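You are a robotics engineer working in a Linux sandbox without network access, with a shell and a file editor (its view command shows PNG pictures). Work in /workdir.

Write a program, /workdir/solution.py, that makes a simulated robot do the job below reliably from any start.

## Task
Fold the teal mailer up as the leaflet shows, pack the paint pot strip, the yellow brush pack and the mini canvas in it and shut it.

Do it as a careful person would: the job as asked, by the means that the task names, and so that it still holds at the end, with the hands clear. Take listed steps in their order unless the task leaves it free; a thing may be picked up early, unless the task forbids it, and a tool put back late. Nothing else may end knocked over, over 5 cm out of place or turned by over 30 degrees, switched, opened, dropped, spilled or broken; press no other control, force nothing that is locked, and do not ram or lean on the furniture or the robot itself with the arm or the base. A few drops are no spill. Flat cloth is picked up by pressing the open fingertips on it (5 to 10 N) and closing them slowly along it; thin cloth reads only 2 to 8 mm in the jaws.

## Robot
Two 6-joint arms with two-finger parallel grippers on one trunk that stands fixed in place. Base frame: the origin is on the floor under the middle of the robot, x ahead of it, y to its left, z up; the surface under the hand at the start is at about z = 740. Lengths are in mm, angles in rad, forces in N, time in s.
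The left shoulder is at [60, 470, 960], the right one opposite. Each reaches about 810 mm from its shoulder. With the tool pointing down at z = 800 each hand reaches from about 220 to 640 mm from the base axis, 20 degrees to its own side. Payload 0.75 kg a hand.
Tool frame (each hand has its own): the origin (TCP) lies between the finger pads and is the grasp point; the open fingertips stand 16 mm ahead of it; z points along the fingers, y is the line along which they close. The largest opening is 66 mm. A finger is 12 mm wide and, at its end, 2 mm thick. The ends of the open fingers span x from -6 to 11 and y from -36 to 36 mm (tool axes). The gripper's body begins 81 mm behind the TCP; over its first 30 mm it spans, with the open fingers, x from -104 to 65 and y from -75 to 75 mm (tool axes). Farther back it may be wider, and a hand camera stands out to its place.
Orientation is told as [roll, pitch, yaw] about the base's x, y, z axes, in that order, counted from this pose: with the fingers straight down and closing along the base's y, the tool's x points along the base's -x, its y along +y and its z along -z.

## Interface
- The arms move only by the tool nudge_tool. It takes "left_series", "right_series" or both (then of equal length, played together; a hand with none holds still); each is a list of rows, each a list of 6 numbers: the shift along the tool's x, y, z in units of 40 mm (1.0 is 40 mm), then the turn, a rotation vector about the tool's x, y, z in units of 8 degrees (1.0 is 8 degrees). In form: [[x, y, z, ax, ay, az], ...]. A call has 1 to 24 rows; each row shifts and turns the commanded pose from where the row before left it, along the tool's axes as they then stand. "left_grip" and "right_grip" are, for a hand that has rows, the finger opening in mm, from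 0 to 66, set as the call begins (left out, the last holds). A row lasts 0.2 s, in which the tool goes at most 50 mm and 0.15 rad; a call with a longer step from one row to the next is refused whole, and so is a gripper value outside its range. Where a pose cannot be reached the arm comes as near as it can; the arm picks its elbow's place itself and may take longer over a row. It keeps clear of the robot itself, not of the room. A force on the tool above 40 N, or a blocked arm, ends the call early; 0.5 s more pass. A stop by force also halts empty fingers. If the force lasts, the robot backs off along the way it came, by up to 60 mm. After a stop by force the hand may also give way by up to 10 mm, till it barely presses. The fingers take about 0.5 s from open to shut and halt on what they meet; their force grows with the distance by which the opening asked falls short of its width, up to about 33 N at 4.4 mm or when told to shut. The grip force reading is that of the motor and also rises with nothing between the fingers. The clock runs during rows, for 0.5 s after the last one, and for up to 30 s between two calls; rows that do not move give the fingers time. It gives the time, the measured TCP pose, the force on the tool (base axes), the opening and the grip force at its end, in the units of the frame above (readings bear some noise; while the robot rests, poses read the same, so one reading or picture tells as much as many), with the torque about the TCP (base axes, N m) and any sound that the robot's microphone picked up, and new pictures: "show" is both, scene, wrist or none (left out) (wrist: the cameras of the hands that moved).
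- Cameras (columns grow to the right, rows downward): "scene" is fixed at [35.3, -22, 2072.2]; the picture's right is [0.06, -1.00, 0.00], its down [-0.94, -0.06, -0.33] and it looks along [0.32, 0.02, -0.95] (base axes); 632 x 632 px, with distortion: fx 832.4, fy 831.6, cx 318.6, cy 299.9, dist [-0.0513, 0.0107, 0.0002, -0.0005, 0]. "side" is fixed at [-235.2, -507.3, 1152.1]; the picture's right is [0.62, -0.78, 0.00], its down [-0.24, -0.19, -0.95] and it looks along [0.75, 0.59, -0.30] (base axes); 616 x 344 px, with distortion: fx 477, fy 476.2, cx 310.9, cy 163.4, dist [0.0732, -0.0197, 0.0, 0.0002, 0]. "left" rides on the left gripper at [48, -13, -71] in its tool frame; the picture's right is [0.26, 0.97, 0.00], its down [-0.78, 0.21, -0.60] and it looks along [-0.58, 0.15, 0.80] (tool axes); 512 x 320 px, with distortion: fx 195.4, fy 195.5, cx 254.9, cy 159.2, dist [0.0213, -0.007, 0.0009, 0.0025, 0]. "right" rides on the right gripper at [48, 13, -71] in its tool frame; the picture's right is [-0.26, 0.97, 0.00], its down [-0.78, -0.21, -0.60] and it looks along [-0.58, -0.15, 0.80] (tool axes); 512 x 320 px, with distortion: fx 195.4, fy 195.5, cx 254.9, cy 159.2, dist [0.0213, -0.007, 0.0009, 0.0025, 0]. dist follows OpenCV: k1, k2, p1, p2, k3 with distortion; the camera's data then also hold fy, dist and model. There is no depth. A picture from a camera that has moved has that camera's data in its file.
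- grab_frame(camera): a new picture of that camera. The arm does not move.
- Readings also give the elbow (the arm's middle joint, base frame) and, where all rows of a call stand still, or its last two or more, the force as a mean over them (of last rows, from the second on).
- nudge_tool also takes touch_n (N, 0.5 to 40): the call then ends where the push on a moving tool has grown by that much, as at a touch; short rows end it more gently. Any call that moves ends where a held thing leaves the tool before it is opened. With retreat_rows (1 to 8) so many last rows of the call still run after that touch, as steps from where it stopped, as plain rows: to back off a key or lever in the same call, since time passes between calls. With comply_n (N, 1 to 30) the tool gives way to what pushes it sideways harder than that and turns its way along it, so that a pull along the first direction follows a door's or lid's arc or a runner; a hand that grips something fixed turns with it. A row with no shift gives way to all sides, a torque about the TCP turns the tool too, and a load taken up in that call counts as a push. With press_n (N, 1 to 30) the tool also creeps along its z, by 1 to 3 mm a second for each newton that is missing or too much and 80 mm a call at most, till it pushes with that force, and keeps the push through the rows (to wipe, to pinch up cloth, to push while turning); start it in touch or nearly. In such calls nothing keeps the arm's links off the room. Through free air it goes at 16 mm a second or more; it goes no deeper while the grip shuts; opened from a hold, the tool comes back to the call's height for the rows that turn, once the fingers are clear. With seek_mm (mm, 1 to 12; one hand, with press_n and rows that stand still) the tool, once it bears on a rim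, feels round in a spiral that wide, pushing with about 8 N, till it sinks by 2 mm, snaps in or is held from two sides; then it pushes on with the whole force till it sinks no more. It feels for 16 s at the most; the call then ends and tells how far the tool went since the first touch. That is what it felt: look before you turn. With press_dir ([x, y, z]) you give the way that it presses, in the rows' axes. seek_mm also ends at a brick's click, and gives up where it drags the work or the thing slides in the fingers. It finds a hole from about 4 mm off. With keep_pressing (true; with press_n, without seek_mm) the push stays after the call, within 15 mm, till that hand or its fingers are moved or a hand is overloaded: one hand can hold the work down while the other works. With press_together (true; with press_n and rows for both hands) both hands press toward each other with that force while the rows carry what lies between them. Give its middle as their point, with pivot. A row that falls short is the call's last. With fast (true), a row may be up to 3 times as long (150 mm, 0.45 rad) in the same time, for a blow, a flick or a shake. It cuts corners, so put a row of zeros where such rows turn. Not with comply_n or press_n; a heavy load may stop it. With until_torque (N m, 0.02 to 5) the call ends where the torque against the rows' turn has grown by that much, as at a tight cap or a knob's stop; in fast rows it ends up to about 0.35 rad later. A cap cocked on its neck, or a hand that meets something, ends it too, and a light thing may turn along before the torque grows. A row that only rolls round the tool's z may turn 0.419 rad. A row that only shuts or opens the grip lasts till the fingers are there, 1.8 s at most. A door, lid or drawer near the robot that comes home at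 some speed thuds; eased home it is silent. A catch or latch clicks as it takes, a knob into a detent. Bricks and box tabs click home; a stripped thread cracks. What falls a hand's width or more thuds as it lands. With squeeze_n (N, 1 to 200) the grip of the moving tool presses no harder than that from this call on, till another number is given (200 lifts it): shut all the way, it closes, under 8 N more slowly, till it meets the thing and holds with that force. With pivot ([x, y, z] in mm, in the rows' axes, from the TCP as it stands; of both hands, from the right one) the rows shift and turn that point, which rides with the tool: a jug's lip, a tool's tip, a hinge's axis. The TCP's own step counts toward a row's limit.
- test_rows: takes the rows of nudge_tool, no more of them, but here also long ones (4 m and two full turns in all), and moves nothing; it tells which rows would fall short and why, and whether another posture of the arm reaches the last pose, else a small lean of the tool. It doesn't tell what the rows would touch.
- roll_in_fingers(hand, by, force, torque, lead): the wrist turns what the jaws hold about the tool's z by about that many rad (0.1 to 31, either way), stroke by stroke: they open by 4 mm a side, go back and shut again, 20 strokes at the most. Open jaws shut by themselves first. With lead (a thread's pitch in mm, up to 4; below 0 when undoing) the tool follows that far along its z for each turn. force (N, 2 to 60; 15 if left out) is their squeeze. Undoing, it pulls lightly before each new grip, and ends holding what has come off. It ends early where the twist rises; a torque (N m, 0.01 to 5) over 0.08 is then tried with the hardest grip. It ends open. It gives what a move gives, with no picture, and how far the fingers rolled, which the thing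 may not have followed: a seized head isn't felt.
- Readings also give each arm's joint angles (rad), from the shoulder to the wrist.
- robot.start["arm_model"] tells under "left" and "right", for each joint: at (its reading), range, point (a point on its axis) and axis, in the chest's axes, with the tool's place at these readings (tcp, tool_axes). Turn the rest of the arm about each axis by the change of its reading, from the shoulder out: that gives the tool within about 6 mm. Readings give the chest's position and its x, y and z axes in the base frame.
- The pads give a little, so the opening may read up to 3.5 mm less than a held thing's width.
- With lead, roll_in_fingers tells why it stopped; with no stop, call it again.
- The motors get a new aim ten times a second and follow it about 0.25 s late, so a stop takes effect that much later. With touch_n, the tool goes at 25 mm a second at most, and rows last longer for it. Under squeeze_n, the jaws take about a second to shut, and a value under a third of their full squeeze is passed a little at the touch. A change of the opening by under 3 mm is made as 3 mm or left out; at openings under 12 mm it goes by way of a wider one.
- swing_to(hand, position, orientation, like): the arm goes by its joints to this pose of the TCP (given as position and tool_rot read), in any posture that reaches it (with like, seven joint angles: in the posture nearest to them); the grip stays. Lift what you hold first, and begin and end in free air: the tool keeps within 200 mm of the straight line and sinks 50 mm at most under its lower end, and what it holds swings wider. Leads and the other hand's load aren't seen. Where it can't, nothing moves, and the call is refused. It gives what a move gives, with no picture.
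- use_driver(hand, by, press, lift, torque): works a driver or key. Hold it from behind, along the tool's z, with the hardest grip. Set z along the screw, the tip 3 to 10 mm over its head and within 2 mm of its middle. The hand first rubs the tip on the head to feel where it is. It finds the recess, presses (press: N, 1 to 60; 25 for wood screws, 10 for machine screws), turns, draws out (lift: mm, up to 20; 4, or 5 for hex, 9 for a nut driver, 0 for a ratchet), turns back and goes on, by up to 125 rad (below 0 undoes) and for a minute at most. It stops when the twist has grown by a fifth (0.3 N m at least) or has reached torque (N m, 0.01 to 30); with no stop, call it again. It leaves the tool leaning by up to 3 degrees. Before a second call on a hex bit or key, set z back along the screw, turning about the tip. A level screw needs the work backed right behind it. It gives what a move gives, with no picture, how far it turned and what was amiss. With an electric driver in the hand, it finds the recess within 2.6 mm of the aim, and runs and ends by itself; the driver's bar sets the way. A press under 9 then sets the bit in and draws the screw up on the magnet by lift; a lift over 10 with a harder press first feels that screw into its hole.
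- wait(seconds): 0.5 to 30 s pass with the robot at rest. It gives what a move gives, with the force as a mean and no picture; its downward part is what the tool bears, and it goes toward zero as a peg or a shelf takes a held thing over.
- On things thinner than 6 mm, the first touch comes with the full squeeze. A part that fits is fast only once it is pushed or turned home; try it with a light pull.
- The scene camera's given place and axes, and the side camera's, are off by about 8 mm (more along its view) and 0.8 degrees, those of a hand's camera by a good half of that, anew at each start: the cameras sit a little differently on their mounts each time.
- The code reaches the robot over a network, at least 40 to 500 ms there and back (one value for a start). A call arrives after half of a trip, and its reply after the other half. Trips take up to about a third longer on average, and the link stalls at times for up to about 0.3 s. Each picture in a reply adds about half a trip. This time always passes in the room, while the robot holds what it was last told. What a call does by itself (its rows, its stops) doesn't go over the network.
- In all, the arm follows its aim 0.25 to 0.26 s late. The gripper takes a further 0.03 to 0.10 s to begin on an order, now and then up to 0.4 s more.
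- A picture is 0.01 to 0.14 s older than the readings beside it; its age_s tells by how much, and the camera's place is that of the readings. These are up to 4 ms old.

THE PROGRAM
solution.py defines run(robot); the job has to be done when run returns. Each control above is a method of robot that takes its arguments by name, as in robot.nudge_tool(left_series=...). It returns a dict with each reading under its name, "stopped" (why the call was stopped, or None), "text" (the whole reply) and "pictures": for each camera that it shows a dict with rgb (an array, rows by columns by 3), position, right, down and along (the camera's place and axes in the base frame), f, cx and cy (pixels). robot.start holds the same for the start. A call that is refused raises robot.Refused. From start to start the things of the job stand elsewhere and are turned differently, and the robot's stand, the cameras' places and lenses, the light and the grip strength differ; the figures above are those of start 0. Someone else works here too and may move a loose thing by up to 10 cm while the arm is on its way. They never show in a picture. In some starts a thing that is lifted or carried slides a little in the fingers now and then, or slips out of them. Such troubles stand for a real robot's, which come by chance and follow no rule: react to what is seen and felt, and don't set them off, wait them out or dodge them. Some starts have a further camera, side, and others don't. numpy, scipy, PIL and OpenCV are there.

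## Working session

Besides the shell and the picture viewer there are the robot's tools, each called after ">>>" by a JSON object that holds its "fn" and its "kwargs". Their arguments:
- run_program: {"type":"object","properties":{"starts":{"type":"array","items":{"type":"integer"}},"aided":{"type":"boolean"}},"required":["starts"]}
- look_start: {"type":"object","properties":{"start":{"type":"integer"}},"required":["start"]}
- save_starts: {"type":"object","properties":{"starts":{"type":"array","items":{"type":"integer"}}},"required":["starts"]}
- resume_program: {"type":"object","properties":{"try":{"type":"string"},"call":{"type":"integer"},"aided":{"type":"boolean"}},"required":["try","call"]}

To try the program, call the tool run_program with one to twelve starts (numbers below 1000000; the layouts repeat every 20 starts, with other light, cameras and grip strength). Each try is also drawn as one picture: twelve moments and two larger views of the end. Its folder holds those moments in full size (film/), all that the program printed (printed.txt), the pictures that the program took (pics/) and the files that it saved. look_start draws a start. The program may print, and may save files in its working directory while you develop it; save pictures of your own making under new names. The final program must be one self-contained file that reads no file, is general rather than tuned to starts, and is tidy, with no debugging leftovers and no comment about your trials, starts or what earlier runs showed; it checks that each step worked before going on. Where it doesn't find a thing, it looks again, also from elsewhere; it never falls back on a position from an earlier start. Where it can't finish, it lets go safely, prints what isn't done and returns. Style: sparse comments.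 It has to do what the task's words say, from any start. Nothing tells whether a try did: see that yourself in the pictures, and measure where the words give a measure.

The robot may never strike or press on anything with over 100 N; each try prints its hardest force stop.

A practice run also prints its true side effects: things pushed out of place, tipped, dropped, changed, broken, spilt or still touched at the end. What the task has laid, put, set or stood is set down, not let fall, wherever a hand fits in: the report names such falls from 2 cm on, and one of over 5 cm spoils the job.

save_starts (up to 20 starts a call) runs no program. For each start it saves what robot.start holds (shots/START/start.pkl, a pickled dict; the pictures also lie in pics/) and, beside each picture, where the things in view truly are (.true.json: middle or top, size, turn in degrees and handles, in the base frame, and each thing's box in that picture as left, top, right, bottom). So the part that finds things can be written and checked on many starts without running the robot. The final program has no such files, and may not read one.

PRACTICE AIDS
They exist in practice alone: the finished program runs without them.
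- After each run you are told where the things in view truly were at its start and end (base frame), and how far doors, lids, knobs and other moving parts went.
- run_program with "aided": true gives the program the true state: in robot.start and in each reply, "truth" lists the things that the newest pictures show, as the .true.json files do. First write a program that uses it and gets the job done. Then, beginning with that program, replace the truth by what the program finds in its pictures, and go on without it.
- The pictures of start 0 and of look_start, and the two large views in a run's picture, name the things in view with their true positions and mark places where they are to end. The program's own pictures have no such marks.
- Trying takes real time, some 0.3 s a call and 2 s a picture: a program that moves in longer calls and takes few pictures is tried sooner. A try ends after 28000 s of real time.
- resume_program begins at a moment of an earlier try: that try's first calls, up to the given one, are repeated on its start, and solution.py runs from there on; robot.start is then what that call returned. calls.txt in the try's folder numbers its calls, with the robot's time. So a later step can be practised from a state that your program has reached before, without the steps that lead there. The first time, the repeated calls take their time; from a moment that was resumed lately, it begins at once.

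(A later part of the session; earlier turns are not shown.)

>>> {"fn": "run_program", "kwargs": {"starts": [30,31,32,33,35,36,37,38], "aided": true}}

```text
start 30: the program ran to its end; ended at 1051 s after 557 calls; force stops 0; side effects: kit paints was dropped, not set down; paint pot strip was let fall 5 cm into its place; picture: runs/087_start30/film.png
truly, at the start (base frame, mm): teal mailer middle [286.0, 10.0, 741.0], turned -92.0 degrees; paint pot strip middle [467.0, 305.0, 749.0], turned 61.0 degrees; teal mailer inside top [290.0, 10.0, 743.0], turned -92.0 degrees; yellow brush pack middle [518.0, -186.0, 748.0], turned -9.0 degrees; mini canvas middle [357.0, -305.0, 748.0], turned -34.0 degrees; teal mailer right back ear middle [371.0, -120.0, 741.0], turned to 0.0 degrees (shut 90.0, open 0.0); teal mailer right inner wall middle [279.0, -188.0, 741.0], turned to 0.0 degrees (shut 90.0, open 0.0); teal mailer right wall top middle [280.0, -156.0, 741.0], turned to 0.0 degrees (shut 90.0, open 0.0); teal mailer right outer wall middle [281.0, -123.0, 741.0], turned to 0.0 degrees (shut 90.0, open 0.0); teal mailer right lid wing middle [463.0, -110.0, 741.0], turned to 0.0 degrees (shut 90.0, open 0.0); teal mailer left back ear middle [380.0, 134.0, 741.0], turned to 0.0 degrees (shut 90.0, open 0.0); teal mailer left outer wall middle [291.0, 143.0, 741.0], turned to 0.0 degrees (shut 90.0, open 0.0); teal mailer left wall top middle [292.0, 176.0, 741.0], turned to 0.0 degrees (shut 90.0, open 0.0); teal mailer left inner wall middle [293.0, 208.0, 741.0], turned to 0.0 degrees (shut 90.0, open 0.0); teal mailer right front ear middle [192.0, -114.0, 741.0], turned to -0.0 degrees (shut 90.0, open 0.0); teal mailer back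 wall middle [377.0, 7.0, 741.0], turned to -0.0 degrees (shut 90.0, open 0.0)
truly, at the end (base frame, mm): teal mailer middle [400.0, 6.0, 741.0], turned -87.0 degrees; paint pot strip middle [381.0, 34.0, 783.0], turned 108.0 degrees; teal mailer inside top [404.0, 6.0, 743.0], turned -87.0 degrees; yellow brush pack middle [498.0, -455.0, 748.0], turned 179.0 degrees; mini canvas middle [315.0, -455.0, 748.0], turned 180.0 degrees; teal mailer left lid wing middle [457.0, 122.0, 862.0], turned to 2.7 degrees (shut 90.0, open 0.0); teal mailer left wall top middle [395.0, 106.0, 801.0], turned to 80.6 degrees (shut 90.0, open 0.0); teal mailer right lid wing middle [469.0, -105.0, 862.0], turned to 0.2 degrees (shut 90.0, open 0.0); teal mailer right wall top middle [404.0, -95.0, 801.0], turned to 81.3 degrees (shut 90.0, open 0.0); teal mailer left front ear middle [360.0, 104.0, 770.0], turned to 89.5 degrees (shut 90.0, open 0.0); teal mailer right front ear middle [370.0, -96.0, 770.0], turned to 89.5 degrees (shut 90.0, open 0.0); teal mailer left outer wall middle [395.0, 109.0, 771.0], turned to 89.6 degrees (shut 90.0, open 0.0); teal mailer left inner wall middle [395.0, 102.0, 773.0], turned to 98.6 degrees (shut 90.0, open 0.0); teal mailer right outer wall middle [404.0, -98.0, 771.0], turned to 89.6 degrees (shut 90.0, open 0.0); teal mailer right inner wall middle [404.0, -91.0, 773.0], turned to 98.0 degrees (shut 90.0, open 0.0); teal mailer left back ear middle [429.0, 107.0, 770.0], turned to 89.5 degrees (shut 90.0, open 0.0)
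truly, parts that move: teal mailer right back ear turns from 90 (shut) to 0 (open) degrees: 0 at the start, -76.7 to 150.3 on the way, 89.5 at the end; teal mailer right inner wall turns from 90 (shut) to 0 (open) degrees: 0 at the start, 0 to 110.9 on the way, 98 at the end; teal mailer right wall top turns from 90 (shut) to 0 (open) degrees: 0 at the start, -0.2 to 99.7 on the way, 81.3 at the end; teal mailer right outer wall turns from 90 (shut) to 0 (open) degrees: 0 at the start, 0 to 90.4 on the way, 89.6 at the end; teal mailer right lid wing turns from 90 (shut) to 0 (open) degrees: 0 at the start, 0 to 0.2 on the way, 0.2 at the end; teal mailer left back ear turns from 90 (shut) to 0 (open) degrees: 0 at the start, -76.7 to 150.4 on the way, 89.5 at the end; teal mailer left outer wall turns from 90 (shut) to 0 (open) degrees: 0 at the start, 0 to 90.4 on the way, 89.6 at the end; teal mailer left wall top turns from 90 (shut) to 0 (open) degrees: 0 at the start, -0.2 to 99.6 on the way, 80.6 at the end
Trouble with packing the paint pot strip: test drop
Trouble with packing the paint pot strip: the paint pot strip is not where it was
Trouble with packing the paint pot strip: the paint pot strip is not where it was
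Trouble with packing the paint pot strip: the paint pot strip is not where it was
Trouble with packing the paint pot strip: the paint pot strip is not where it was
Trouble with packing the paint pot strip: the paint pot strip is not where it was
557 HALT packing the paint pot strip did not work

start 31: the program ran to its end; ended at 934 s after 499 calls; force stops 0; side effects: kit paints was dropped, not set down; paint pot strip was let fall 5 cm into its place; picture: runs/087_start31/film.png
truly, at the start (base frame, mm): teal mailer middle [356.0, -95.0, 741.0], turned -117.0 degrees; paint pot strip middle [575.0, 341.0, 749.0], turned 90.0 degrees; teal mailer inside top [360.0, -97.0, 743.0], turned -117.0 degrees; yellow brush pack middle [560.0, -404.0, 748.0], turned 131.0 degrees; mini canvas middle [398.0, -308.0, 748.0], turned -141.0 degrees; teal mailer left front ear middle [334.0, 59.0, 741.0], turned to -0.0 degrees (shut 90.0, open 0.0); teal mailer left outer wall middle [416.0, 24.0, 741.0], turned to 0.0 degrees (shut 90.0, open 0.0); teal mailer left wall top middle [431.0, 53.0, 741.0], turned to 0.0 degrees (shut 90.0, open 0.0); teal mailer front wall middle [275.0, -54.0, 741.0], turned to 0.0 degrees (shut 90.0, open 0.0); teal mailer left inner wall middle [446.0, 82.0, 741.0], turned to 0.0 degrees (shut 90.0, open 0.0); teal mailer left back ear middle [494.0, -22.0, 741.0], turned to 0.0 degrees (shut 90.0, open 0.0); teal mailer back wall middle [437.0, -136.0, 741.0], turned to -0.0 degrees (shut 90.0, open 0.0); teal mailer right back ear middle [378.0, -249.0, 741.0], turned to 0.0 degrees (shut 90.0, open 0.0); teal mailer right front ear middle [218.0, -168.0, 741.0], turned to -0.0 degrees (shut 90.0, open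 0.0); teal mailer right lid wing middle [467.0, -279.0, 741.0], turned to 0.0 degrees (shut 90.0, open 0.0); teal mailer right wall top middle [281.0, -243.0, 741.0], turned to 0.0 degrees (shut 90.0, open 0.0)
truly, at the end (base frame, mm): teal mailer middle [408.0, 12.0, 741.0], turned -90.0 degrees; paint pot strip middle [394.0, 48.0, 785.0], turned 95.0 degrees; teal mailer inside top [412.0, 12.0, 743.0], turned -90.0 degrees; yellow brush pack middle [503.0, -448.0, 748.0], turned 0.0 degrees; mini canvas middle [324.0, -450.0, 748.0], turned -180.0 degrees; teal mailer right lid wing middle [471.0, -102.0, 862.0], turned to 0.2 degrees (shut 90.0, open 0.0); teal mailer left lid wing middle [472.0, 125.0, 862.0], turned to 2.3 degrees (shut 90.0, open 0.0); teal mailer left wall top middle [408.0, 112.0, 801.0], turned to 80.8 degrees (shut 90.0, open 0.0); teal mailer right wall top middle [407.0, -88.0, 801.0], turned to 80.0 degrees (shut 90.0, open 0.0); teal mailer left front ear middle [374.0, 112.0, 770.0], turned to 89.5 degrees (shut 90.0, open 0.0); teal mailer right front ear middle [372.0, -88.0, 770.0], turned to 89.5 degrees (shut 90.0, open 0.0); teal mailer left outer wall middle [408.0, 115.0, 771.0], turned to 89.6 degrees (shut 90.0, open 0.0); teal mailer right outer wall middle [407.0, -92.0, 771.0], turned to 89.6 degrees (shut 90.0, open 0.0); teal mailer left inner wall middle [408.0, 108.0, 773.0], turned to 98.4 degrees (shut 90.0, open 0.0); teal mailer right inner wall middle [407.0, -84.0, 773.0], turned to 99.2 degrees (shut 90.0, open 0.0); teal mailer right back ear middle [441.0, -88.0, 770.0], turned to 89.5 degrees (shut 90.0, open 0.0)
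truly, parts that move: teal mailer left front ear turns from 90 (shut) to 0 (open) degrees: -0 at the start, -73 to 155.8 on the way, 89.5 at the end; teal mailer left outer wall turns from 90 (shut) to 0 (open) degrees: 0 at the start, 0 to 90.4 on the way, 89.6 at the end; teal mailer left wall top turns from 90 (shut) to 0 (open) degrees: 0 at the start, -0.2 to 99.4 on the way, 80.8 at the end; teal mailer front wall turns from 90 (shut) to 0 (open) degrees: 0 at the start, 0 to 161.2 on the way, 89.2 at the end; teal mailer left inner wall turns from 90 (shut) to 0 (open) degrees: 0 at the start, 0 to 109.3 on the way, 98.4 at the end; teal mailer left back ear turns from 90 (shut) to 0 (open) degrees: 0 at the start, -76.4 to 147.2 on the way, 89.5 at the end; teal mailer back wall turns from 90 (shut) to 0 (open) degrees: -0 at the start, -0.1 to 161.9 on the way, 89.3 at the end; teal mailer right back ear turns from 90 (shut) to 0 (open) degrees: 0 at the start, -76.4 to 148.9 on the way, 89.5 at the end
Trouble with packing the paint pot strip: test drop
Trouble with packing the paint pot strip: the paint pot strip is not where it was
Trouble with packing the paint pot strip: the paint pot strip is not where it was
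Trouble with packing the paint pot strip: the paint pot strip is not where it was
Trouble with packing the paint pot strip: the paint pot strip is not where it was
Trouble with packing the paint pot strip: the paint pot strip is not where it was
499 HALT packing the paint pot strip did not work

start 32: the program ran to its end; ended at 1397 s after 699 calls; force stops 0; side effects: none; picture: runs/087_start32/film.png
truly, at the start (base frame, mm): teal mailer middle [283.0, -102.0, 741.0], turned -100.0 degrees; paint pot strip middle [393.0, 249.0, 749.0], turned 18.0 degrees; teal mailer inside top [287.0, -103.0, 743.0], turned -100.0 degrees; yellow brush pack middle [641.0, -304.0, 748.0], turned 74.0 degrees; mini canvas middle [417.0, -490.0, 748.0], turned -69.0 degrees; teal mailer left outer wall middle [306.0, 29.0, 741.0], turned to 0.0 degrees (shut 90.0, open 0.0); teal mailer left wall top middle [312.0, 61.0, 741.0], turned to 0.0 degrees (shut 90.0, open 0.0); teal mailer left front ear middle [217.0, 39.0, 741.0], turned to -0.0 degrees (shut 90.0, open 0.0); teal mailer left inner wall middle [317.0, 93.0, 741.0], turned to 0.0 degrees (shut 90.0, open 0.0); teal mailer left back ear middle [393.0, 8.0, 741.0], turned to 0.0 degrees (shut 90.0, open 0.0); teal mailer front wall middle [194.0, -87.0, 741.0], turned to 0.0 degrees (shut 90.0, open 0.0); teal mailer back wall middle [373.0, -118.0, 741.0], turned to -0.0 degrees (shut 90.0, open 0.0); teal mailer right inner wall middle [249.0, -298.0, 741.0], turned to 0.0 degrees (shut 90.0, open 0.0); teal mailer right wall top middle [254.0, -266.0, 741.0], turned to 0.0 degrees (shut 90.0, open 0.0); teal mailer right back ear middle [349.0, -243.0, 741.0], turned to 0.0 degrees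 (shut 90.0, open 0.0); teal mailer right outer wall middle [260.0, -233.0, 741.0], turned to 0.0 degrees (shut 90.0, open 0.0)
truly, at the end (base frame, mm): teal mailer middle [413.0, 10.0, 741.0], turned -89.0 degrees; paint pot strip middle [461.0, 12.0, 752.0], turned 91.0 degrees; teal mailer inside top [417.0, 10.0, 743.0], turned -89.0 degrees; yellow brush pack middle [408.0, 3.0, 751.0], turned 90.0 degrees; mini canvas middle [418.0, 11.0, 767.0], turned 90.0 degrees; teal mailer left lid wing middle [474.0, 125.0, 862.0], turned to 4.1 degrees (shut 90.0, open 0.0); teal mailer right lid wing middle [479.0, -103.0, 862.0], turned to 0.2 degrees (shut 90.0, open 0.0); teal mailer left wall top middle [412.0, 110.0, 801.0], turned to 80.6 degrees (shut 90.0, open 0.0); teal mailer right wall top middle [415.0, -90.0, 801.0], turned to 81.6 degrees (shut 90.0, open 0.0); teal mailer right front ear middle [381.0, -91.0, 770.0], turned to 89.5 degrees (shut 90.0, open 0.0); teal mailer left front ear middle [378.0, 109.0, 770.0], turned to 89.5 degrees (shut 90.0, open 0.0); teal mailer left outer wall middle [412.0, 113.0, 771.0], turned to 89.6 degrees (shut 90.0, open 0.0); teal mailer right outer wall middle [415.0, -94.0, 771.0], turned to 89.6 degrees (shut 90.0, open 0.0); teal mailer left inner wall middle [412.0, 106.0, 773.0], turned to 98.6 degrees (shut 90.0, open 0.0); teal mailer right inner wall middle [415.0, -87.0, 772.0], turned to 97.6 degrees (shut 90.0, open 0.0); teal mailer left back ear middle [446.0, 110.0, 770.0], turned to 89.5 degrees (shut 90.0, open 0.0)
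truly, parts that move: teal mailer left outer wall turns from 90 (shut) to 0 (open) degrees: 0 at the start, 0 to 90.4 on the way, 89.6 at the end; teal mailer left wall top turns from 90 (shut) to 0 (open) degrees: 0 at the start, -0.1 to 99.5 on the way, 80.6 at the end; teal mailer left front ear turns from 90 (shut) to 0 (open) degrees: -0 at the start, -76.6 to 154.6 on the way, 89.5 at the end; teal mailer left inner wall turns from 90 (shut) to 0 (open) degrees: 0 at the start, 0 to 111.1 on the way, 98.6 at the end; teal mailer left back ear turns from 90 (shut) to 0 (open) degrees: 0 at the start, -75.5 to 149.7 on the way, 89.5 at the end; teal mailer front wall turns from 90 (shut) to 0 (open) degrees: 0 at the start, 0 to 162 on the way, 89.8 at the end; teal mailer back wall turns from 90 (shut) to 0 (open) degrees: -0 at the start, -0.1 to 161.5 on the way, 89.2 at the end; teal mailer right inner wall turns from 90 (shut) to 0 (open) degrees: 0 at the start, 0 to 110.7 on the way, 97.6 at the end
Trouble with packing the paint pot strip: test drop
Trouble with packing the yellow brush pack: test drop
Trouble with packing the yellow brush pack: the yellow brush pack does not lie still
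Trouble with packing the mini canvas: test drop
699 HALT stop

start 33: the program ran to its end; ended at 1233 s after 687 calls; force stops 1, the hardest at 40 N; side effects: yellow brush pack was let fall 4 cm into its place; picture: runs/087_start33/film.png
truly, at the start (base frame, mm): teal mailer middle [307.0, -22.0, 741.0], turned -82.0 degrees; paint pot strip middle [467.0, 380.0, 749.0], turned 76.0 degrees; teal mailer inside top [311.0, -22.0, 743.0], turned -82.0 degrees; yellow brush pack middle [541.0, -344.0, 748.0], turned 149.0 degrees; mini canvas middle [347.0, -329.0, 748.0], turned -162.0 degrees; teal mailer left back ear middle [378.0, 117.0, 741.0], turned to 0.0 degrees (shut 90.0, open 0.0); teal mailer left outer wall middle [288.0, 110.0, 741.0], turned to 0.0 degrees (shut 90.0, open 0.0); teal mailer left wall top middle [284.0, 142.0, 741.0], turned to 0.0 degrees (shut 90.0, open 0.0); teal mailer back wall middle [397.0, -9.0, 741.0], turned to -0.0 degrees (shut 90.0, open 0.0); teal mailer left inner wall middle [279.0, 174.0, 741.0], turned to 0.0 degrees (shut 90.0, open 0.0); teal mailer left front ear middle [200.0, 91.0, 741.0], turned to -0.0 degrees (shut 90.0, open 0.0); teal mailer left lid wing middle [471.0, 116.0, 741.0], turned to 0.0 degrees (shut 90.0, open 0.0); teal mailer front wall middle [217.0, -35.0, 741.0], turned to 0.0 degrees (shut 90.0, open 0.0); teal mailer lid middle [486.0, 3.0, 741.0], turned to -0.0 degrees (shut 90.0, open 0.0); teal mailer right inner wall middle [335.0, -218.0, 741.0], turned to 0.0 degrees (shut 90.0, open 0.0); teal mailer right wall top middle [331.0, -186.0, 741.0], turned to 0.0 degrees (shut 90.0, open 0.0)
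truly, at the end (base frame, mm): teal mailer middle [391.0, -15.0, 741.0], turned -82.0 degrees; paint pot strip middle [413.0, -4.0, 752.0], turned 98.0 degrees; teal mailer inside top [395.0, -15.0, 743.0], turned -82.0 degrees; yellow brush pack middle [394.0, -172.0, 783.0], turned 107.0 degrees; mini canvas middle [322.0, -447.0, 748.0], turned 179.0 degrees; teal mailer left lid wing middle [439.0, 106.0, 862.0], turned to -2.5 degrees (shut 90.0, open 0.0); teal mailer left wall top middle [377.0, 84.0, 801.0], turned to 80.9 degrees (shut 90.0, open 0.0); teal mailer right wall top middle [404.0, -115.0, 801.0], turned to 80.3 degrees (shut 90.0, open 0.0); teal mailer right lid wing middle [468.0, -120.0, 862.0], turned to 0.2 degrees (shut 90.0, open 0.0); teal mailer left outer wall middle [377.0, 87.0, 771.0], turned to 89.6 degrees (shut 90.0, open 0.0); teal mailer right front ear middle [370.0, -119.0, 770.0], turned to 89.5 degrees (shut 90.0, open 0.0); teal mailer left front ear middle [343.0, 79.0, 770.0], turned to 89.5 degrees (shut 90.0, open 0.0); teal mailer left inner wall middle [378.0, 80.0, 773.0], turned to 98.3 degrees (shut 90.0, open 0.0); teal mailer right outer wall middle [404.0, -118.0, 771.0], turned to 89.6 degrees (shut 90.0, open 0.0); teal mailer left back ear middle [411.0, 88.0, 770.0], turned to 89.5 degrees (shut 90.0, open 0.0); teal mailer right inner wall middle [403.0, -111.0, 773.0], turned to 98.9 degrees (shut 90.0, open 0.0)
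truly, parts that move: teal mailer left back ear turns from 90 (shut) to 0 (open) degrees: 0 at the start, -78.8 to 155 on the way, 89.5 at the end; teal mailer left outer wall turns from 90 (shut) to 0 (open) degrees: 0 at the start, 0 to 90.4 on the way, 89.6 at the end; teal mailer left wall top turns from 90 (shut) to 0 (open) degrees: 0 at the start, -0.2 to 99.3 on the way, 80.9 at the end; teal mailer back wall turns from 90 (shut) to 0 (open) degrees: -0 at the start, -0.1 to 162.5 on the way, 89.6 at the end; teal mailer left inner wall turns from 90 (shut) to 0 (open) degrees: 0 at the start, 0 to 111.1 on the way, 98.3 at the end; teal mailer left front ear turns from 90 (shut) to 0 (open) degrees: -0 at the start, -74.5 to 152.8 on the way, 89.5 at the end; teal mailer left lid wing turns from 90 (shut) to 0 (open) degrees: 0 at the start, -28 to 77 on the way, -2.5 at the end; teal mailer front wall turns from 90 (shut) to 0 (open) degrees: 0 at the start, 0 to 161.7 on the way, 89.2 at the end
Trouble with packing the paint pot strip: test drop
Trouble with packing the paint pot strip: stopped in row 6 (left hand): the force on the tool passed its limit at 40 N (the readings are from after the stop); the commanded pose is now the measured one
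Trouble with packing the yellow brush pack: test drop
Trouble with packing the yellow brush pack: the yellow brush pack does not lie still
Trouble with packing the yellow brush pack: the yellow brush pack does not lie still
Trouble with packing the yellow brush pack: the yellow brush pack does not lie still
Trouble with packing the yellow brush pack: the yellow brush pack does not lie still
Trouble with packing the yellow brush pack: the yellow brush pack does not lie still
687 HALT packing the yellow brush pack did not work

start 35: the program ran to its end; ended at 1224 s after 600 calls; force stops 0; side effects: kit paints was dropped, not set down; paint pot strip was let fall 5 cm into its place; picture: runs/087_start35/film.png
truly, at the start (base frame, mm): teal mailer middle [252.0, -54.0, 741.0], turned -84.0 degrees; paint pot strip middle [453.0, 234.0, 749.0], turned 29.0 degrees; teal mailer inside top [256.0, -53.0, 743.0], turned -84.0 degrees; yellow brush pack middle [379.0, -378.0, 748.0], turned 47.0 degrees; mini canvas middle [426.0, -247.0, 748.0], turned -86.0 degrees; teal mailer right back ear middle [355.0, -171.0, 741.0], turned to 0.0 degrees (shut 90.0, open 0.0); teal mailer right inner wall middle [273.0, -251.0, 741.0], turned to 0.0 degrees (shut 90.0, open 0.0); teal mailer right wall top middle [270.0, -218.0, 741.0], turned to 0.0 degrees (shut 90.0, open 0.0); teal mailer right outer wall middle [266.0, -186.0, 741.0], turned to 0.0 degrees (shut 90.0, open 0.0); teal mailer right lid wing middle [445.0, -148.0, 741.0], turned to 0.0 degrees (shut 90.0, open 0.0); teal mailer right front ear middle [176.0, -190.0, 741.0], turned to -0.0 degrees (shut 90.0, open 0.0); teal mailer left back ear middle [328.0, 83.0, 741.0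], turned to 0.0 degrees (shut 90.0, open 0.0); teal mailer back wall middle [343.0, -44.0, 741.0], turned to -0.0 degrees (shut 90.0, open 0.0); teal mailer left lid wing middle [421.0, 79.0, 741.0], turned to 0.0 degrees (shut 90.0, open 0.0); teal mailer lid middle [432.0, -34.0, 741.0], turned to -0.0 degrees (shut 90.0, open 0.0); teal mailer left outer wall middle [238.0, 79.0, 741.0], turned to 0.0 degrees (shut 90.0, open 0.0)
truly, at the end (base frame, mm): teal mailer middle [418.0, 5.0, 741.0], turned -92.0 degrees; paint pot strip middle [405.0, 178.0, 781.0], turned 93.0 degrees; teal mailer inside top [422.0, 5.0, 743.0], turned -92.0 degrees; yellow brush pack middle [499.0, -453.0, 748.0], turned -1.0 degrees; mini canvas middle [321.0, -454.0, 748.0], turned 179.0 degrees; teal mailer right lid wing middle [476.0, -111.0, 862.0], turned to 0.2 degrees (shut 90.0, open 0.0); teal mailer left lid wing middle [484.0, 117.0, 862.0], turned to 3.1 degrees (shut 90.0, open 0.0); teal mailer left wall top middle [422.0, 106.0, 801.0], turned to 83.2 degrees (shut 90.0, open 0.0); teal mailer right wall top middle [414.0, -95.0, 801.0], turned to 80.3 degrees (shut 90.0, open 0.0); teal mailer left front ear middle [388.0, 107.0, 770.0], turned to 89.5 degrees (shut 90.0, open 0.0); teal mailer right front ear middle [380.0, -93.0, 770.0], turned to 89.6 degrees (shut 90.0, open 0.0); teal mailer left outer wall middle [422.0, 109.0, 771.0], turned to 89.6 degrees (shut 90.0, open 0.0); teal mailer right outer wall middle [414.0, -98.0, 771.0], turned to 89.6 degrees (shut 90.0, open 0.0); teal mailer left inner wall middle [421.0, 102.0, 772.0], turned to 96.1 degrees (shut 90.0, open 0.0); teal mailer right inner wall middle [414.0, -91.0, 773.0], turned to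 98.9 degrees (shut 90.0, open 0.0); teal mailer right back ear middle [448.0, -96.0, 770.0], turned to 89.5 degrees (shut 90.0, open 0.0)
truly, parts that move: teal mailer right back ear turns from 90 (shut) to 0 (open) degrees: 0 at the start, -77.5 to 149 on the way, 89.5 at the end; teal mailer right inner wall turns from 90 (shut) to 0 (open) degrees: 0 at the start, 0 to 111.9 on the way, 98.9 at the end; teal mailer right wall top turns from 90 (shut) to 0 (open) degrees: 0 at the start, -0.2 to 99.1 on the way, 80.3 at the end; teal mailer right outer wall turns from 90 (shut) to 0 (open) degrees: 0 at the start, -0.1 to 90.4 on the way, 89.6 at the end; teal mailer right lid wing turns from 90 (shut) to 0 (open) degrees: 0 at the start, 0 to 0.3 on the way, 0.2 at the end; teal mailer right front ear turns from 90 (shut) to 0 (open) degrees: -0 at the start, -71.4 to 155 on the way, 89.6 at the end; teal mailer left back ear turns from 90 (shut) to 0 (open) degrees: 0 at the start, -77.5 to 149.9 on the way, 89.5 at the end; teal mailer back wall turns from 90 (shut) to 0 (open) degrees: -0 at the start, -0.1 to 162 on the way, 89.3 at the end
Trouble with packing the paint pot strip: test drop
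Trouble with packing the paint pot strip: the paint pot strip is not where it was
Trouble with packing the paint pot strip: the paint pot strip is not where it was
Trouble with packing the paint pot strip: the paint pot strip is not where it was
Trouble with packing the paint pot strip: the paint pot strip is not where it was
Trouble with packing the paint pot strip: the paint pot strip is not where it was
600 HALT packing the paint pot strip did not work

start 36: the program ran to its end; ended at 1219 s after 563 calls; force stops 0; side effects: none; picture: runs/087_start36/film.png
truly, at the start (base frame, mm): teal mailer middle [350.0, -20.0, 741.0], turned -93.0 degrees; paint pot strip middle [442.0, 382.0, 749.0], turned 10.0 degrees; teal mailer inside top [354.0, -20.0, 743.0], turned -93.0 degrees; yellow brush pack middle [593.0, -249.0, 748.0], turned 50.0 degrees; mini canvas middle [454.0, -358.0, 748.0], turned 92.0 degrees; teal mailer left outer wall middle [358.0, 113.0, 741.0], turned to 0.0 degrees (shut 90.0, open 0.0); teal mailer left wall top middle [360.0, 146.0, 741.0], turned to 0.0 degrees (shut 90.0, open 0.0); teal mailer right wall top middle [341.0, -185.0, 741.0], turned to 0.0 degrees (shut 90.0, open 0.0); teal mailer right inner wall middle [339.0, -218.0, 741.0], turned to 0.0 degrees (shut 90.0, open 0.0); teal mailer right outer wall middle [343.0, -153.0, 741.0], turned to 0.0 degrees (shut 90.0, open 0.0); teal mailer left front ear middle [268.0, 112.0, 741.0], turned to -0.0 degrees (shut 90.0, open 0.0); teal mailer left inner wall middle [362.0, 178.0, 741.0], turned to 0.0 degrees (shut 90.0, open 0.0); teal mailer right back ear middle [433.0, -152.0, 741.0], turned to 0.0 degrees (shut 90.0, open 0.0); teal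 mailer left back ear middle [447.0, 102.0, 741.0], turned to 0.0 degrees (shut 90.0, open 0.0); teal mailer right front ear middle [254.0, -142.0, 741.0], turned to -0.0 degrees (shut 90.0, open 0.0); teal mailer front wall middle [260.0, -15.0, 741.0], turned to 0.0 degrees (shut 90.0, open 0.0)
truly, at the end (base frame, mm): teal mailer middle [414.0, 9.0, 741.0], turned -92.0 degrees; paint pot strip middle [385.0, 185.0, 783.0], turned 100.0 degrees; teal mailer inside top [418.0, 9.0, 743.0], turned -92.0 degrees; yellow brush pack middle [494.0, -451.0, 748.0], turned 0.0 degrees; mini canvas middle [313.0, -449.0, 748.0], turned 0.0 degrees; teal mailer right lid wing middle [473.0, -106.0, 862.0], turned to 0.2 degrees (shut 90.0, open 0.0); teal mailer left lid wing middle [478.0, 121.0, 862.0], turned to 3.8 degrees (shut 90.0, open 0.0); teal mailer left wall top middle [417.0, 109.0, 801.0], turned to 81.2 degrees (shut 90.0, open 0.0); teal mailer right wall top middle [411.0, -91.0, 801.0], turned to 80.9 degrees (shut 90.0, open 0.0); teal mailer left front ear middle [383.0, 110.0, 770.0], turned to 89.5 degrees (shut 90.0, open 0.0); teal mailer right front ear middle [377.0, -90.0, 770.0], turned to 89.5 degrees (shut 90.0, open 0.0); teal mailer left outer wall middle [417.0, 113.0, 771.0], turned to 89.6 degrees (shut 90.0, open 0.0); teal mailer right outer wall middle [411.0, -94.0, 771.0], turned to 89.6 degrees (shut 90.0, open 0.0); teal mailer left inner wall middle [417.0, 106.0, 773.0], turned to 98.0 degrees (shut 90.0, open 0.0); teal mailer right inner wall middle [411.0, -87.0, 773.0], turned to 98.3 degrees (shut 90.0, open 0.0); teal mailer right back ear middle [445.0, -92.0, 770.0], turned to 89.5 degrees (shut 90.0, open 0.0)
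truly, parts that move: teal mailer left outer wall turns from 90 (shut) to 0 (open) degrees: 0 at the start, 0 to 90.4 on the way, 89.6 at the end; teal mailer left wall top turns from 90 (shut) to 0 (open) degrees: 0 at the start, -0.2 to 99.2 on the way, 81.2 at the end; teal mailer right wall top turns from 90 (shut) to 0 (open) degrees: 0 at the start, -0.2 to 99.6 on the way, 80.9 at the end; teal mailer right inner wall turns from 90 (shut) to 0 (open) degrees: 0 at the start, 0 to 109.2 on the way, 98.3 at the end; teal mailer right outer wall turns from 90 (shut) to 0 (open) degrees: 0 at the start, 0 to 90.4 on the way, 89.6 at the end; teal mailer left front ear turns from 90 (shut) to 0 (open) degrees: -0 at the start, -76.8 to 155.3 on the way, 89.5 at the end; teal mailer left inner wall turns from 90 (shut) to 0 (open) degrees: 0 at the start, 0 to 109.3 on the way, 98 at the end; teal mailer right back ear turns from 90 (shut) to 0 (open) degrees: 0 at the start, -76.7 to 155.4 on the way, 89.5 at the end
Trouble with packing the paint pot strip: test drop
Trouble with packing the paint pot strip: the paint pot strip is not where it was
Trouble with packing the paint pot strip: the paint pot strip is not where it was
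Trouble with packing the paint pot strip: the paint pot strip is not where it was
Trouble with packing the paint pot strip: the paint pot strip is not where it was
Trouble with packing the paint pot strip: the paint pot strip is not where it was
563 HALT packing the paint pot strip did not work

start 37: the program ran to its end; ended at 1127 s after 614 calls; force stops 0; side effects: kit brushes was dropped, not set down; yellow brush pack was let fall 10 cm into its place; picture: runs/087_start37/film.png
truly, at the start (base frame, mm): teal mailer middle [338.0, 100.0, 741.0], turned -114.0 degrees; paint pot strip middle [580.0, 298.0, 749.0], turned 110.0 degrees; teal mailer inside top [342.0, 98.0, 743.0], turned -114.0 degrees; yellow brush pack middle [451.0, -267.0, 748.0], turned -103.0 degrees; mini canvas middle [258.0, -238.0, 748.0], turned 177.0 degrees; teal mailer front wall middle [255.0, 137.0, 741.0], turned to 0.0 degrees (shut 90.0, open 0.0); teal mailer left outer wall middle [393.0, 221.0, 741.0], turned to 0.0 degrees (shut 90.0, open 0.0); teal mailer left front ear middle [309.0, 253.0, 741.0], turned to -0.0 degrees (shut 90.0, open 0.0); teal mailer back wall middle [421.0, 62.0, 741.0], turned to -0.0 degrees (shut 90.0, open 0.0); teal mailer left wall top middle [406.0, 251.0, 741.0], turned to 0.0 degrees (shut 90.0, open 0.0); teal mailer right inner wall middle [256.0, -81.0, 741.0], turned to 0.0 degrees (shut 90.0, open 0.0); teal mailer left back ear middle [472.0, 179.0, 741.0], turned to 0.0 degrees (shut 90.0, open 0.0); teal mailer right back ear middle [367.0, -53.0, 741.0], turned to 0.0 degrees (shut 90.0, open 0.0); teal mailer right wall top middle [270.0, -51.0, 741.0], turned to 0.0 degrees (shut 90.0, open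 0.0); teal mailer left inner wall middle [420.0, 280.0, 741.0], turned to 0.0 degrees (shut 90.0, open 0.0); teal mailer right outer wall middle [283.0, -22.0, 741.0], turned to 0.0 degrees (shut 90.0, open 0.0)
truly, at the end (base frame, mm): teal mailer middle [377.0, 10.0, 741.0], turned -89.0 degrees; paint pot strip middle [402.0, 16.0, 752.0], turned 92.0 degrees; teal mailer inside top [381.0, 10.0, 743.0], turned -89.0 degrees; yellow brush pack middle [365.0, -208.0, 754.0], turned -80.0 degrees; mini canvas middle [315.0, -452.0, 748.0], turned 0.0 degrees; teal mailer left lid wing middle [438.0, 125.0, 862.0], turned to 3.1 degrees (shut 90.0, open 0.0); teal mailer right lid wing middle [444.0, -102.0, 862.0], turned to 0.2 degrees (shut 90.0, open 0.0); teal mailer left wall top middle [375.0, 110.0, 801.0], turned to 81.1 degrees (shut 90.0, open 0.0); teal mailer right wall top middle [380.0, -90.0, 801.0], turned to 81.0 degrees (shut 90.0, open 0.0); teal mailer left front ear middle [341.0, 110.0, 770.0], turned to 89.5 degrees (shut 90.0, open 0.0); teal mailer right front ear middle [345.0, -91.0, 770.0], turned to 89.5 degrees (shut 90.0, open 0.0); teal mailer left outer wall middle [375.0, 114.0, 771.0], turned to 89.6 degrees (shut 90.0, open 0.0); teal mailer right outer wall middle [380.0, -93.0, 771.0], turned to 89.6 degrees (shut 90.0, open 0.0); teal mailer left inner wall middle [375.0, 107.0, 773.0], turned to 98.1 degrees (shut 90.0, open 0.0); teal mailer right inner wall middle [379.0, -86.0, 773.0], turned to 98.2 degrees (shut 90.0, open 0.0); teal mailer left back ear middle [410.0, 111.0, 770.0], turned to 89.5 degrees (shut 90.0, open 0.0)
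truly, parts that move: teal mailer front wall turns from 90 (shut) to 0 (open) degrees: 0 at the start, 0 to 159.6 on the way, 89.2 at the end; teal mailer left outer wall turns from 90 (shut) to 0 (open) degrees: 0 at the start, 0 to 90.4 on the way, 89.6 at the end; teal mailer left front ear turns from 90 (shut) to 0 (open) degrees: -0 at the start, -68.6 to 152.1 on the way, 89.5 at the end; teal mailer back wall turns from 90 (shut) to 0 (open) degrees: -0 at the start, -0.1 to 161.8 on the way, 89.4 at the end; teal mailer left wall top turns from 90 (shut) to 0 (open) degrees: 0 at the start, -0.3 to 99.3 on the way, 81.1 at the end; teal mailer right inner wall turns from 90 (shut) to 0 (open) degrees: 0 at the start, 0 to 110.4 on the way, 98.2 at the end; teal mailer left back ear turns from 90 (shut) to 0 (open) degrees: 0 at the start, -77 to 154.3 on the way, 89.5 at the end; teal mailer right back ear turns from 90 (shut) to 0 (open) degrees: 0 at the start, -77 to 152.6 on the way, 89.5 at the end
Trouble with packing the paint pot strip: test drop
Trouble with packing the yellow brush pack: test drop
Trouble with packing the yellow brush pack: the yellow brush pack is not between the fingers
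Trouble with packing the yellow brush pack: the yellow brush pack is not between the fingers
Trouble with packing the yellow brush pack: the yellow brush pack is not between the fingers
Trouble with packing the yellow brush pack: the yellow brush pack is not between the fingers
Trouble with packing the yellow brush pack: the yellow brush pack is not between the fingers
614 HALT packing the yellow brush pack did not work

start 38: the program ran to its end; ended at 1201 s after 601 calls; force stops 0; side effects: none; picture: runs/087_start38/film.png
truly, at the start (base frame, mm): teal mailer middle [296.0, -3.0, 741.0], turned -87.0 degrees; paint pot strip middle [330.0, 306.0, 749.0], turned 127.0 degrees; teal mailer inside top [300.0, -3.0, 743.0], turned -87.0 degrees; yellow brush pack middle [543.0, -291.0, 748.0], turned 88.0 degrees; mini canvas middle [455.0, -252.0, 748.0], turned -152.0 degrees; teal mailer left outer wall middle [288.0, 130.0, 741.0], turned to 0.0 degrees (shut 90.0, open 0.0); teal mailer left back ear middle [378.0, 129.0, 741.0], turned to 0.0 degrees (shut 90.0, open 0.0); teal mailer left wall top middle [286.0, 162.0, 741.0], turned to 0.0 degrees (shut 90.0, open 0.0); teal mailer left inner wall middle [284.0, 195.0, 741.0], turned to 0.0 degrees (shut 90.0, open 0.0); teal mailer left front ear middle [199.0, 119.0, 741.0], turned to -0.0 degrees (shut 90.0, open 0.0); teal mailer back wall middle [387.0, 2.0, 741.0], turned to -0.0 degrees (shut 90.0, open 0.0); teal mailer left lid wing middle [471.0, 121.0, 741.0], turned to 0.0 degrees (shut 90.0, open 0.0); teal mailer right outer wall middle [304.0, -136.0, 741.0], turned to 0.0 degrees (shut 90.0, open 0.0); teal mailer right wall top middle [306.0, -169.0,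 741.0], turned to 0.0 degrees (shut 90.0, open 0.0); teal mailer right inner wall middle [308.0, -201.0, 741.0], turned to 0.0 degrees (shut 90.0, open 0.0); teal mailer front wall middle [205.0, -9.0, 741.0], turned to 0.0 degrees (shut 90.0, open 0.0)
truly, at the end (base frame, mm): teal mailer middle [415.0, 11.0, 741.0], turned -92.0 degrees; paint pot strip middle [386.0, 176.0, 782.0], turned 113.0 degrees; teal mailer inside top [419.0, 11.0, 743.0], turned -92.0 degrees; yellow brush pack middle [501.0, -451.0, 748.0], turned 1.0 degrees; mini canvas middle [321.0, -454.0, 748.0], turned 180.0 degrees; teal mailer right lid wing middle [474.0, -105.0, 862.0], turned to 0.2 degrees (shut 90.0, open 0.0); teal mailer left lid wing middle [481.0, 123.0, 862.0], turned to 3.9 degrees (shut 90.0, open 0.0); teal mailer right wall top middle [412.0, -89.0, 801.0], turned to 80.4 degrees (shut 90.0, open 0.0); teal mailer left wall top middle [419.0, 111.0, 801.0], turned to 81.9 degrees (shut 90.0, open 0.0); teal mailer right front ear middle [378.0, -88.0, 770.0], turned to 89.5 degrees (shut 90.0, open 0.0); teal mailer left front ear middle [385.0, 113.0, 770.0], turned to 89.5 degrees (shut 90.0, open 0.0); teal mailer right outer wall middle [412.0, -92.0, 771.0], turned to 89.6 degrees (shut 90.0, open 0.0); teal mailer left outer wall middle [419.0, 115.0, 771.0], turned to 89.6 degrees (shut 90.0, open 0.0); teal mailer right inner wall middle [412.0, -85.0, 773.0], turned to 98.8 degrees (shut 90.0, open 0.0); teal mailer left inner wall middle [419.0, 108.0, 772.0], turned to 97.4 degrees (shut 90.0, open 0.0); teal mailer right back ear middle [446.0, -90.0, 770.0], turned to 89.5 degrees (shut 90.0, open 0.0)
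truly, parts that move: teal mailer left outer wall turns from 90 (shut) to 0 (open) degrees: 0 at the start, 0 to 90.4 on the way, 89.6 at the end; teal mailer left back ear turns from 90 (shut) to 0 (open) degrees: 0 at the start, -78.8 to 155.1 on the way, 89.5 at the end; teal mailer left wall top turns from 90 (shut) to 0 (open) degrees: 0 at the start, -0.2 to 99.5 on the way, 81.9 at the end; teal mailer left inner wall turns from 90 (shut) to 0 (open) degrees: 0 at the start, 0 to 108.5 on the way, 97.4 at the end; teal mailer left front ear turns from 90 (shut) to 0 (open) degrees: -0 at the start, -74 to 147 on the way, 89.5 at the end; teal mailer back wall turns from 90 (shut) to 0 (open) degrees: -0 at the start, -0.1 to 162.6 on the way, 89.3 at the end; teal mailer left lid wing turns from 90 (shut) to 0 (open) degrees: 0 at the start, -27.5 to 76.9 on the way, 3.9 at the end; teal mailer right outer wall turns from 90 (shut) to 0 (open) degrees: 0 at the start, 0 to 90.4 on the way, 89.6 at the end
Trouble with packing the paint pot strip: test drop
Trouble with packing the paint pot strip: the paint pot strip is not where it was
Trouble with packing the paint pot strip: the paint pot strip is not where it was
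Trouble with packing the paint pot strip: the paint pot strip is not where it was
Trouble with packing the paint pot strip: the paint pot strip is not where it was
Trouble with packing the paint pot strip: the paint pot strip is not where it was
601 HALT packing the paint pot strip did not work
```

```bash
cd /workdir; cp old/solution_086.py solution.py; for s in 30 31 32 33 35 36 37 38; do echo == $s; grep -E "DROP|packing|locate|TROUBLE" runs/087_start$s/lines.txt | sed -n '/DROP/,$p' | grep -v "> pack" | sed 's/  */ /g; s/\[ /[/g' | cut -c1-130 | head -7; done; python3 - <<'E'
import pickle,cv2,numpy as np,re
ims=[]
for s in (30,31,32,33,35,36,37,38):
    L=pickle.load(open(f'/workdir/runs/087_start{s}/log.pkl','rb'))
    ns=[int(l.split()[0]) for l in open(f'/workdir/runs/087_start{s}/lines.txt') if 'DROP' in l]
    for n in ns:
        e=[x for x in L if x['n']==n][0]
        p=list(e['pictures'].values())[0]; im=cv2.imdecode(p['rgb'],1)[...,::-1].copy()
        im=cv2.resize(im,(400,250)); cv2.putText(im,f'{s}:{n}',(5,20),0,0.7,(0,0,255),2); ims.append(im)
ims+=[ims[0]*0]*(-len(ims)%4)
cv2.imwrite('/workdir/tmp/v.png',np.vstack([np.hstack(ims[i:i+4]) for i in range(0,len(ims),4)]))
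E
```

```text
== 30
433 DROP pps 16 lies [-14. 36.] yaw 3 z 44.0 tilt 25
 433 TROUBLE test drop [('pack', 1891), ('pack', 1521)]
453 packing paint pot [399 8 3] err[2 1 0] item [-15. 30.] yaw 15 z43 tilt 24
 454 locate pps [378. 39. 110.] err [3. 4.] 1 1
 459 TROUBLE the paint pot strip is not where it was [('pack', 1891), ('pack', 1516), ('take', 1445), ('spot', 1820)]
470 packing paint pot [401 8 4] err[1 1 0] item [-16. 30.] yaw 14 z43 tilt 24
 471 locate pps [378. 38. 110.] err [2. 4.] 1 1
== 31
404 DROP pps 52 lies [-15. 47.] yaw 8 z 47.0 tilt 28
 404 TROUBLE test drop [('pack', 1891), ('pack', 1521)]
425 packing paint pot [408 11 0] err[1 1 1] item [-14. 37.] yaw 5 z45 tilt 25
 426 locate pps [401. 50. 91.] err [1. -7.] -4 1
 428 TROUBLE the paint pot strip is not where it was [('pack', 1891), ('pack', 1516), ('take', 1445), ('spot', 1820)]
439 packing paint pot [408 11 0] err[1 1 0] item [-14. 36.] yaw 5 z45 tilt 25
 440 locate pps [401. 50. 91.] err [2. -7.] -4 1
== 32
413 DROP pps 98 lies [-15. 171.] yaw -18 z 41.0 tilt 25
 413 TROUBLE test drop [('pack', 1891), ('pack', 1521)]
433 packing paint pot [389 20 -2] err[1 0 0] item [-24. 185.] yaw -35 z9 tilt 0
 434 locate pps [372. 205. 52.] err [-0. 0.] 0 1
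463 packing paint pot [389 20 -2] err[1 0 0] item [27. 1.] yaw 0 z12 tilt 0
 464 locate ybp [553. -447. 0.] err [-3. 2.] 0 1
482 DROP ybp 69 lies [-23. -68.] yaw 0 z 53.0 tilt 34
== 33
443 DROP pps 70 lies [-16. 169.] yaw 0 z 41.0 tilt 25
 443 TROUBLE test drop [('pack', 1891), ('pack', 1521)]
468 packing paint pot [402 11 5] err[1 -1 0] item [4. 177.] yaw -33 z9 tilt 0
 469 locate pps [391. 188. 62.] err [2. -1.] 0 1
 480 TROUBLE stopped in row 6 (left hand): the force on the tool passed its limit at 40 N (th [('pack', 1891), ('pack', 1516), ('t
492 packing paint pot [407 -6 9] err[1 -1 0] llw=-3/-3 item [13. 194.] yaw -36 z9 tilt 0
 493 locate pps [391. 188. 62.] err [2. -1.] 0 1
== 35
426 DROP pps 114 lies [-22. 168.] yaw 9 z 42.0 tilt 26
 426 TROUBLE test drop [('pack', 1891), ('pack', 1521)]
443 packing paint pot [416 7 -2] err[1 1 0] item [-19. 173.] yaw 5 z41 tilt 25
 445 locate/locate L [-132 370 258] e[-1 2 -2] F[0 1 -3] w65.9 | R [-99 -390 262] e[3 1 2] F[1 0 -2] w65.5 | box [1 1 0] t0 z0 llw
 449 locate/locate L [45 376 259] e[-5 1 -1] F[-6 0 -2] w65.9 | R [79 -385 261] e[1 -1 1] F[-4 -2 -2] w65.5 | box [1 1 0] t0 z0 ll
 453 locate/locate L [-48 273 260] e[-1 1 0] F[5 -2 2] w65.9 | R [-26 -287 261] e[0 2 1] F[4 2 1] w65.5 | box [1 1 0] t0 z0 llw=3
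 457 locate/locate L [-11 289 261] e[-3 0 1] F[-5 2 -1] w65.9 | R [15 -300 260] e[0 2 0] F[-4 -1 -1] w65.5 | box [1 1 0] t0 z0 llw
== 36
396 DROP pps 117 lies [-2. 160.] yaw -23 z 45.0 tilt 80
 396 TROUBLE test drop [('pack', 1891), ('pack', 1521)]
408 packing paint pot [417 8 -2] err[0 1 0] item [-35. 176.] yaw 11 z43 tilt 94
 410 locate/locate L [-128 370 260] e[-1 1 0] F[1 1 -2] w65.5 | R [-105 -391 261] e[0 0 1] F[0 0 -2] w65.8 | box [0 1 0] t0 z0 llw
 414 locate/locate L [53 375 260] e[0 1 0] F[-5 1 -2] w65.5 | R [74 -386 258] e[0 0 -2] F[-5 -1 -2] w65.8 | box [0 1 0] t0 z0 llw=
 418 locate/locate L [-44 271 260] e[0 0 0] F[4 -3 2] w65.5 | R [-28 -288 259] e[0 1 -1] F[4 2 1] w65.8 | box [0 1 0] t0 z0 llw=4
 422 locate/locate L [-6 289 260] e[-1 1 0] F[-4 1 -1] w65.5 | R [12 -304 259] e[0 0 -1] F[-4 -2 -2] w65.8 | box [0 1 0] t0 z0 llw
== 37
421 DROP pps 71 lies [-17. 175.] yaw 0 z 40.0 tilt 24
 421 TROUBLE test drop [('pack', 1891), ('pack', 1521)]
446 packing paint pot [379 15 2] err[0 0 0] item [9. 182.] yaw -13 z9 tilt 0
 447 locate pps [382. 198. 78.] err [0. -1.] 0 1
473 packing paint pot [380 11 1] err[-1 0 0] item [24. 5.] yaw 0 z12 tilt 0
 475 locate/locate L [-69 370 262] e[1 -1 2] F[1 0 -2] w65.9 | R [-87 -388 263] e[2 1 3] F[0 0 -3] w65.6 | box [-1 0 0] t0 z0 llw=
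478 locate ybp [494. -448. 0.] err [1. -3.] 0 5
== 38
428 DROP pps 92 lies [-20. 134.] yaw -7 z 71.0 tilt 89
 428 TROUBLE test drop [('pack', 1891), ('pack', 1521)]
440 packing paint pot [415 14 -2] err[0 0 0] item [-35. 164.] yaw 25 z42 tilt 27
 442 locate/locate L [-132 362 260] e[-3 1 0] F[-1 0 -3] w65.9 | R [-99 -397 263] e[1 1 3] F[2 -1 0] w65.5 | box [0 0 0] t0 z0 llw
 446 locate/locate L [48 369 263] e[-3 1 3] F[-5 0 -2] w65.9 | R [83 -393 259] e[3 -2 -1] F[-5 -1 -2] w65.5 | box [0 0 0] t0 z0 ll
 450 locate/locate L [-45 265 260] e[0 0 0] F[6 -2 0] w65.9 | R [-25 -296 259] e[-2 -1 -1] F[4 3 0] w65.5 | box [0 0 0] t0 z0 llw=
 454 locate/locate L [-7 283 262] e[-1 1 2] F[-5 2 -2] w65.9 | R [18 -309 257] e[0 0 -3] F[-4 -2 -1] w65.5 | box [0 0 0] t0 z0 llw
```

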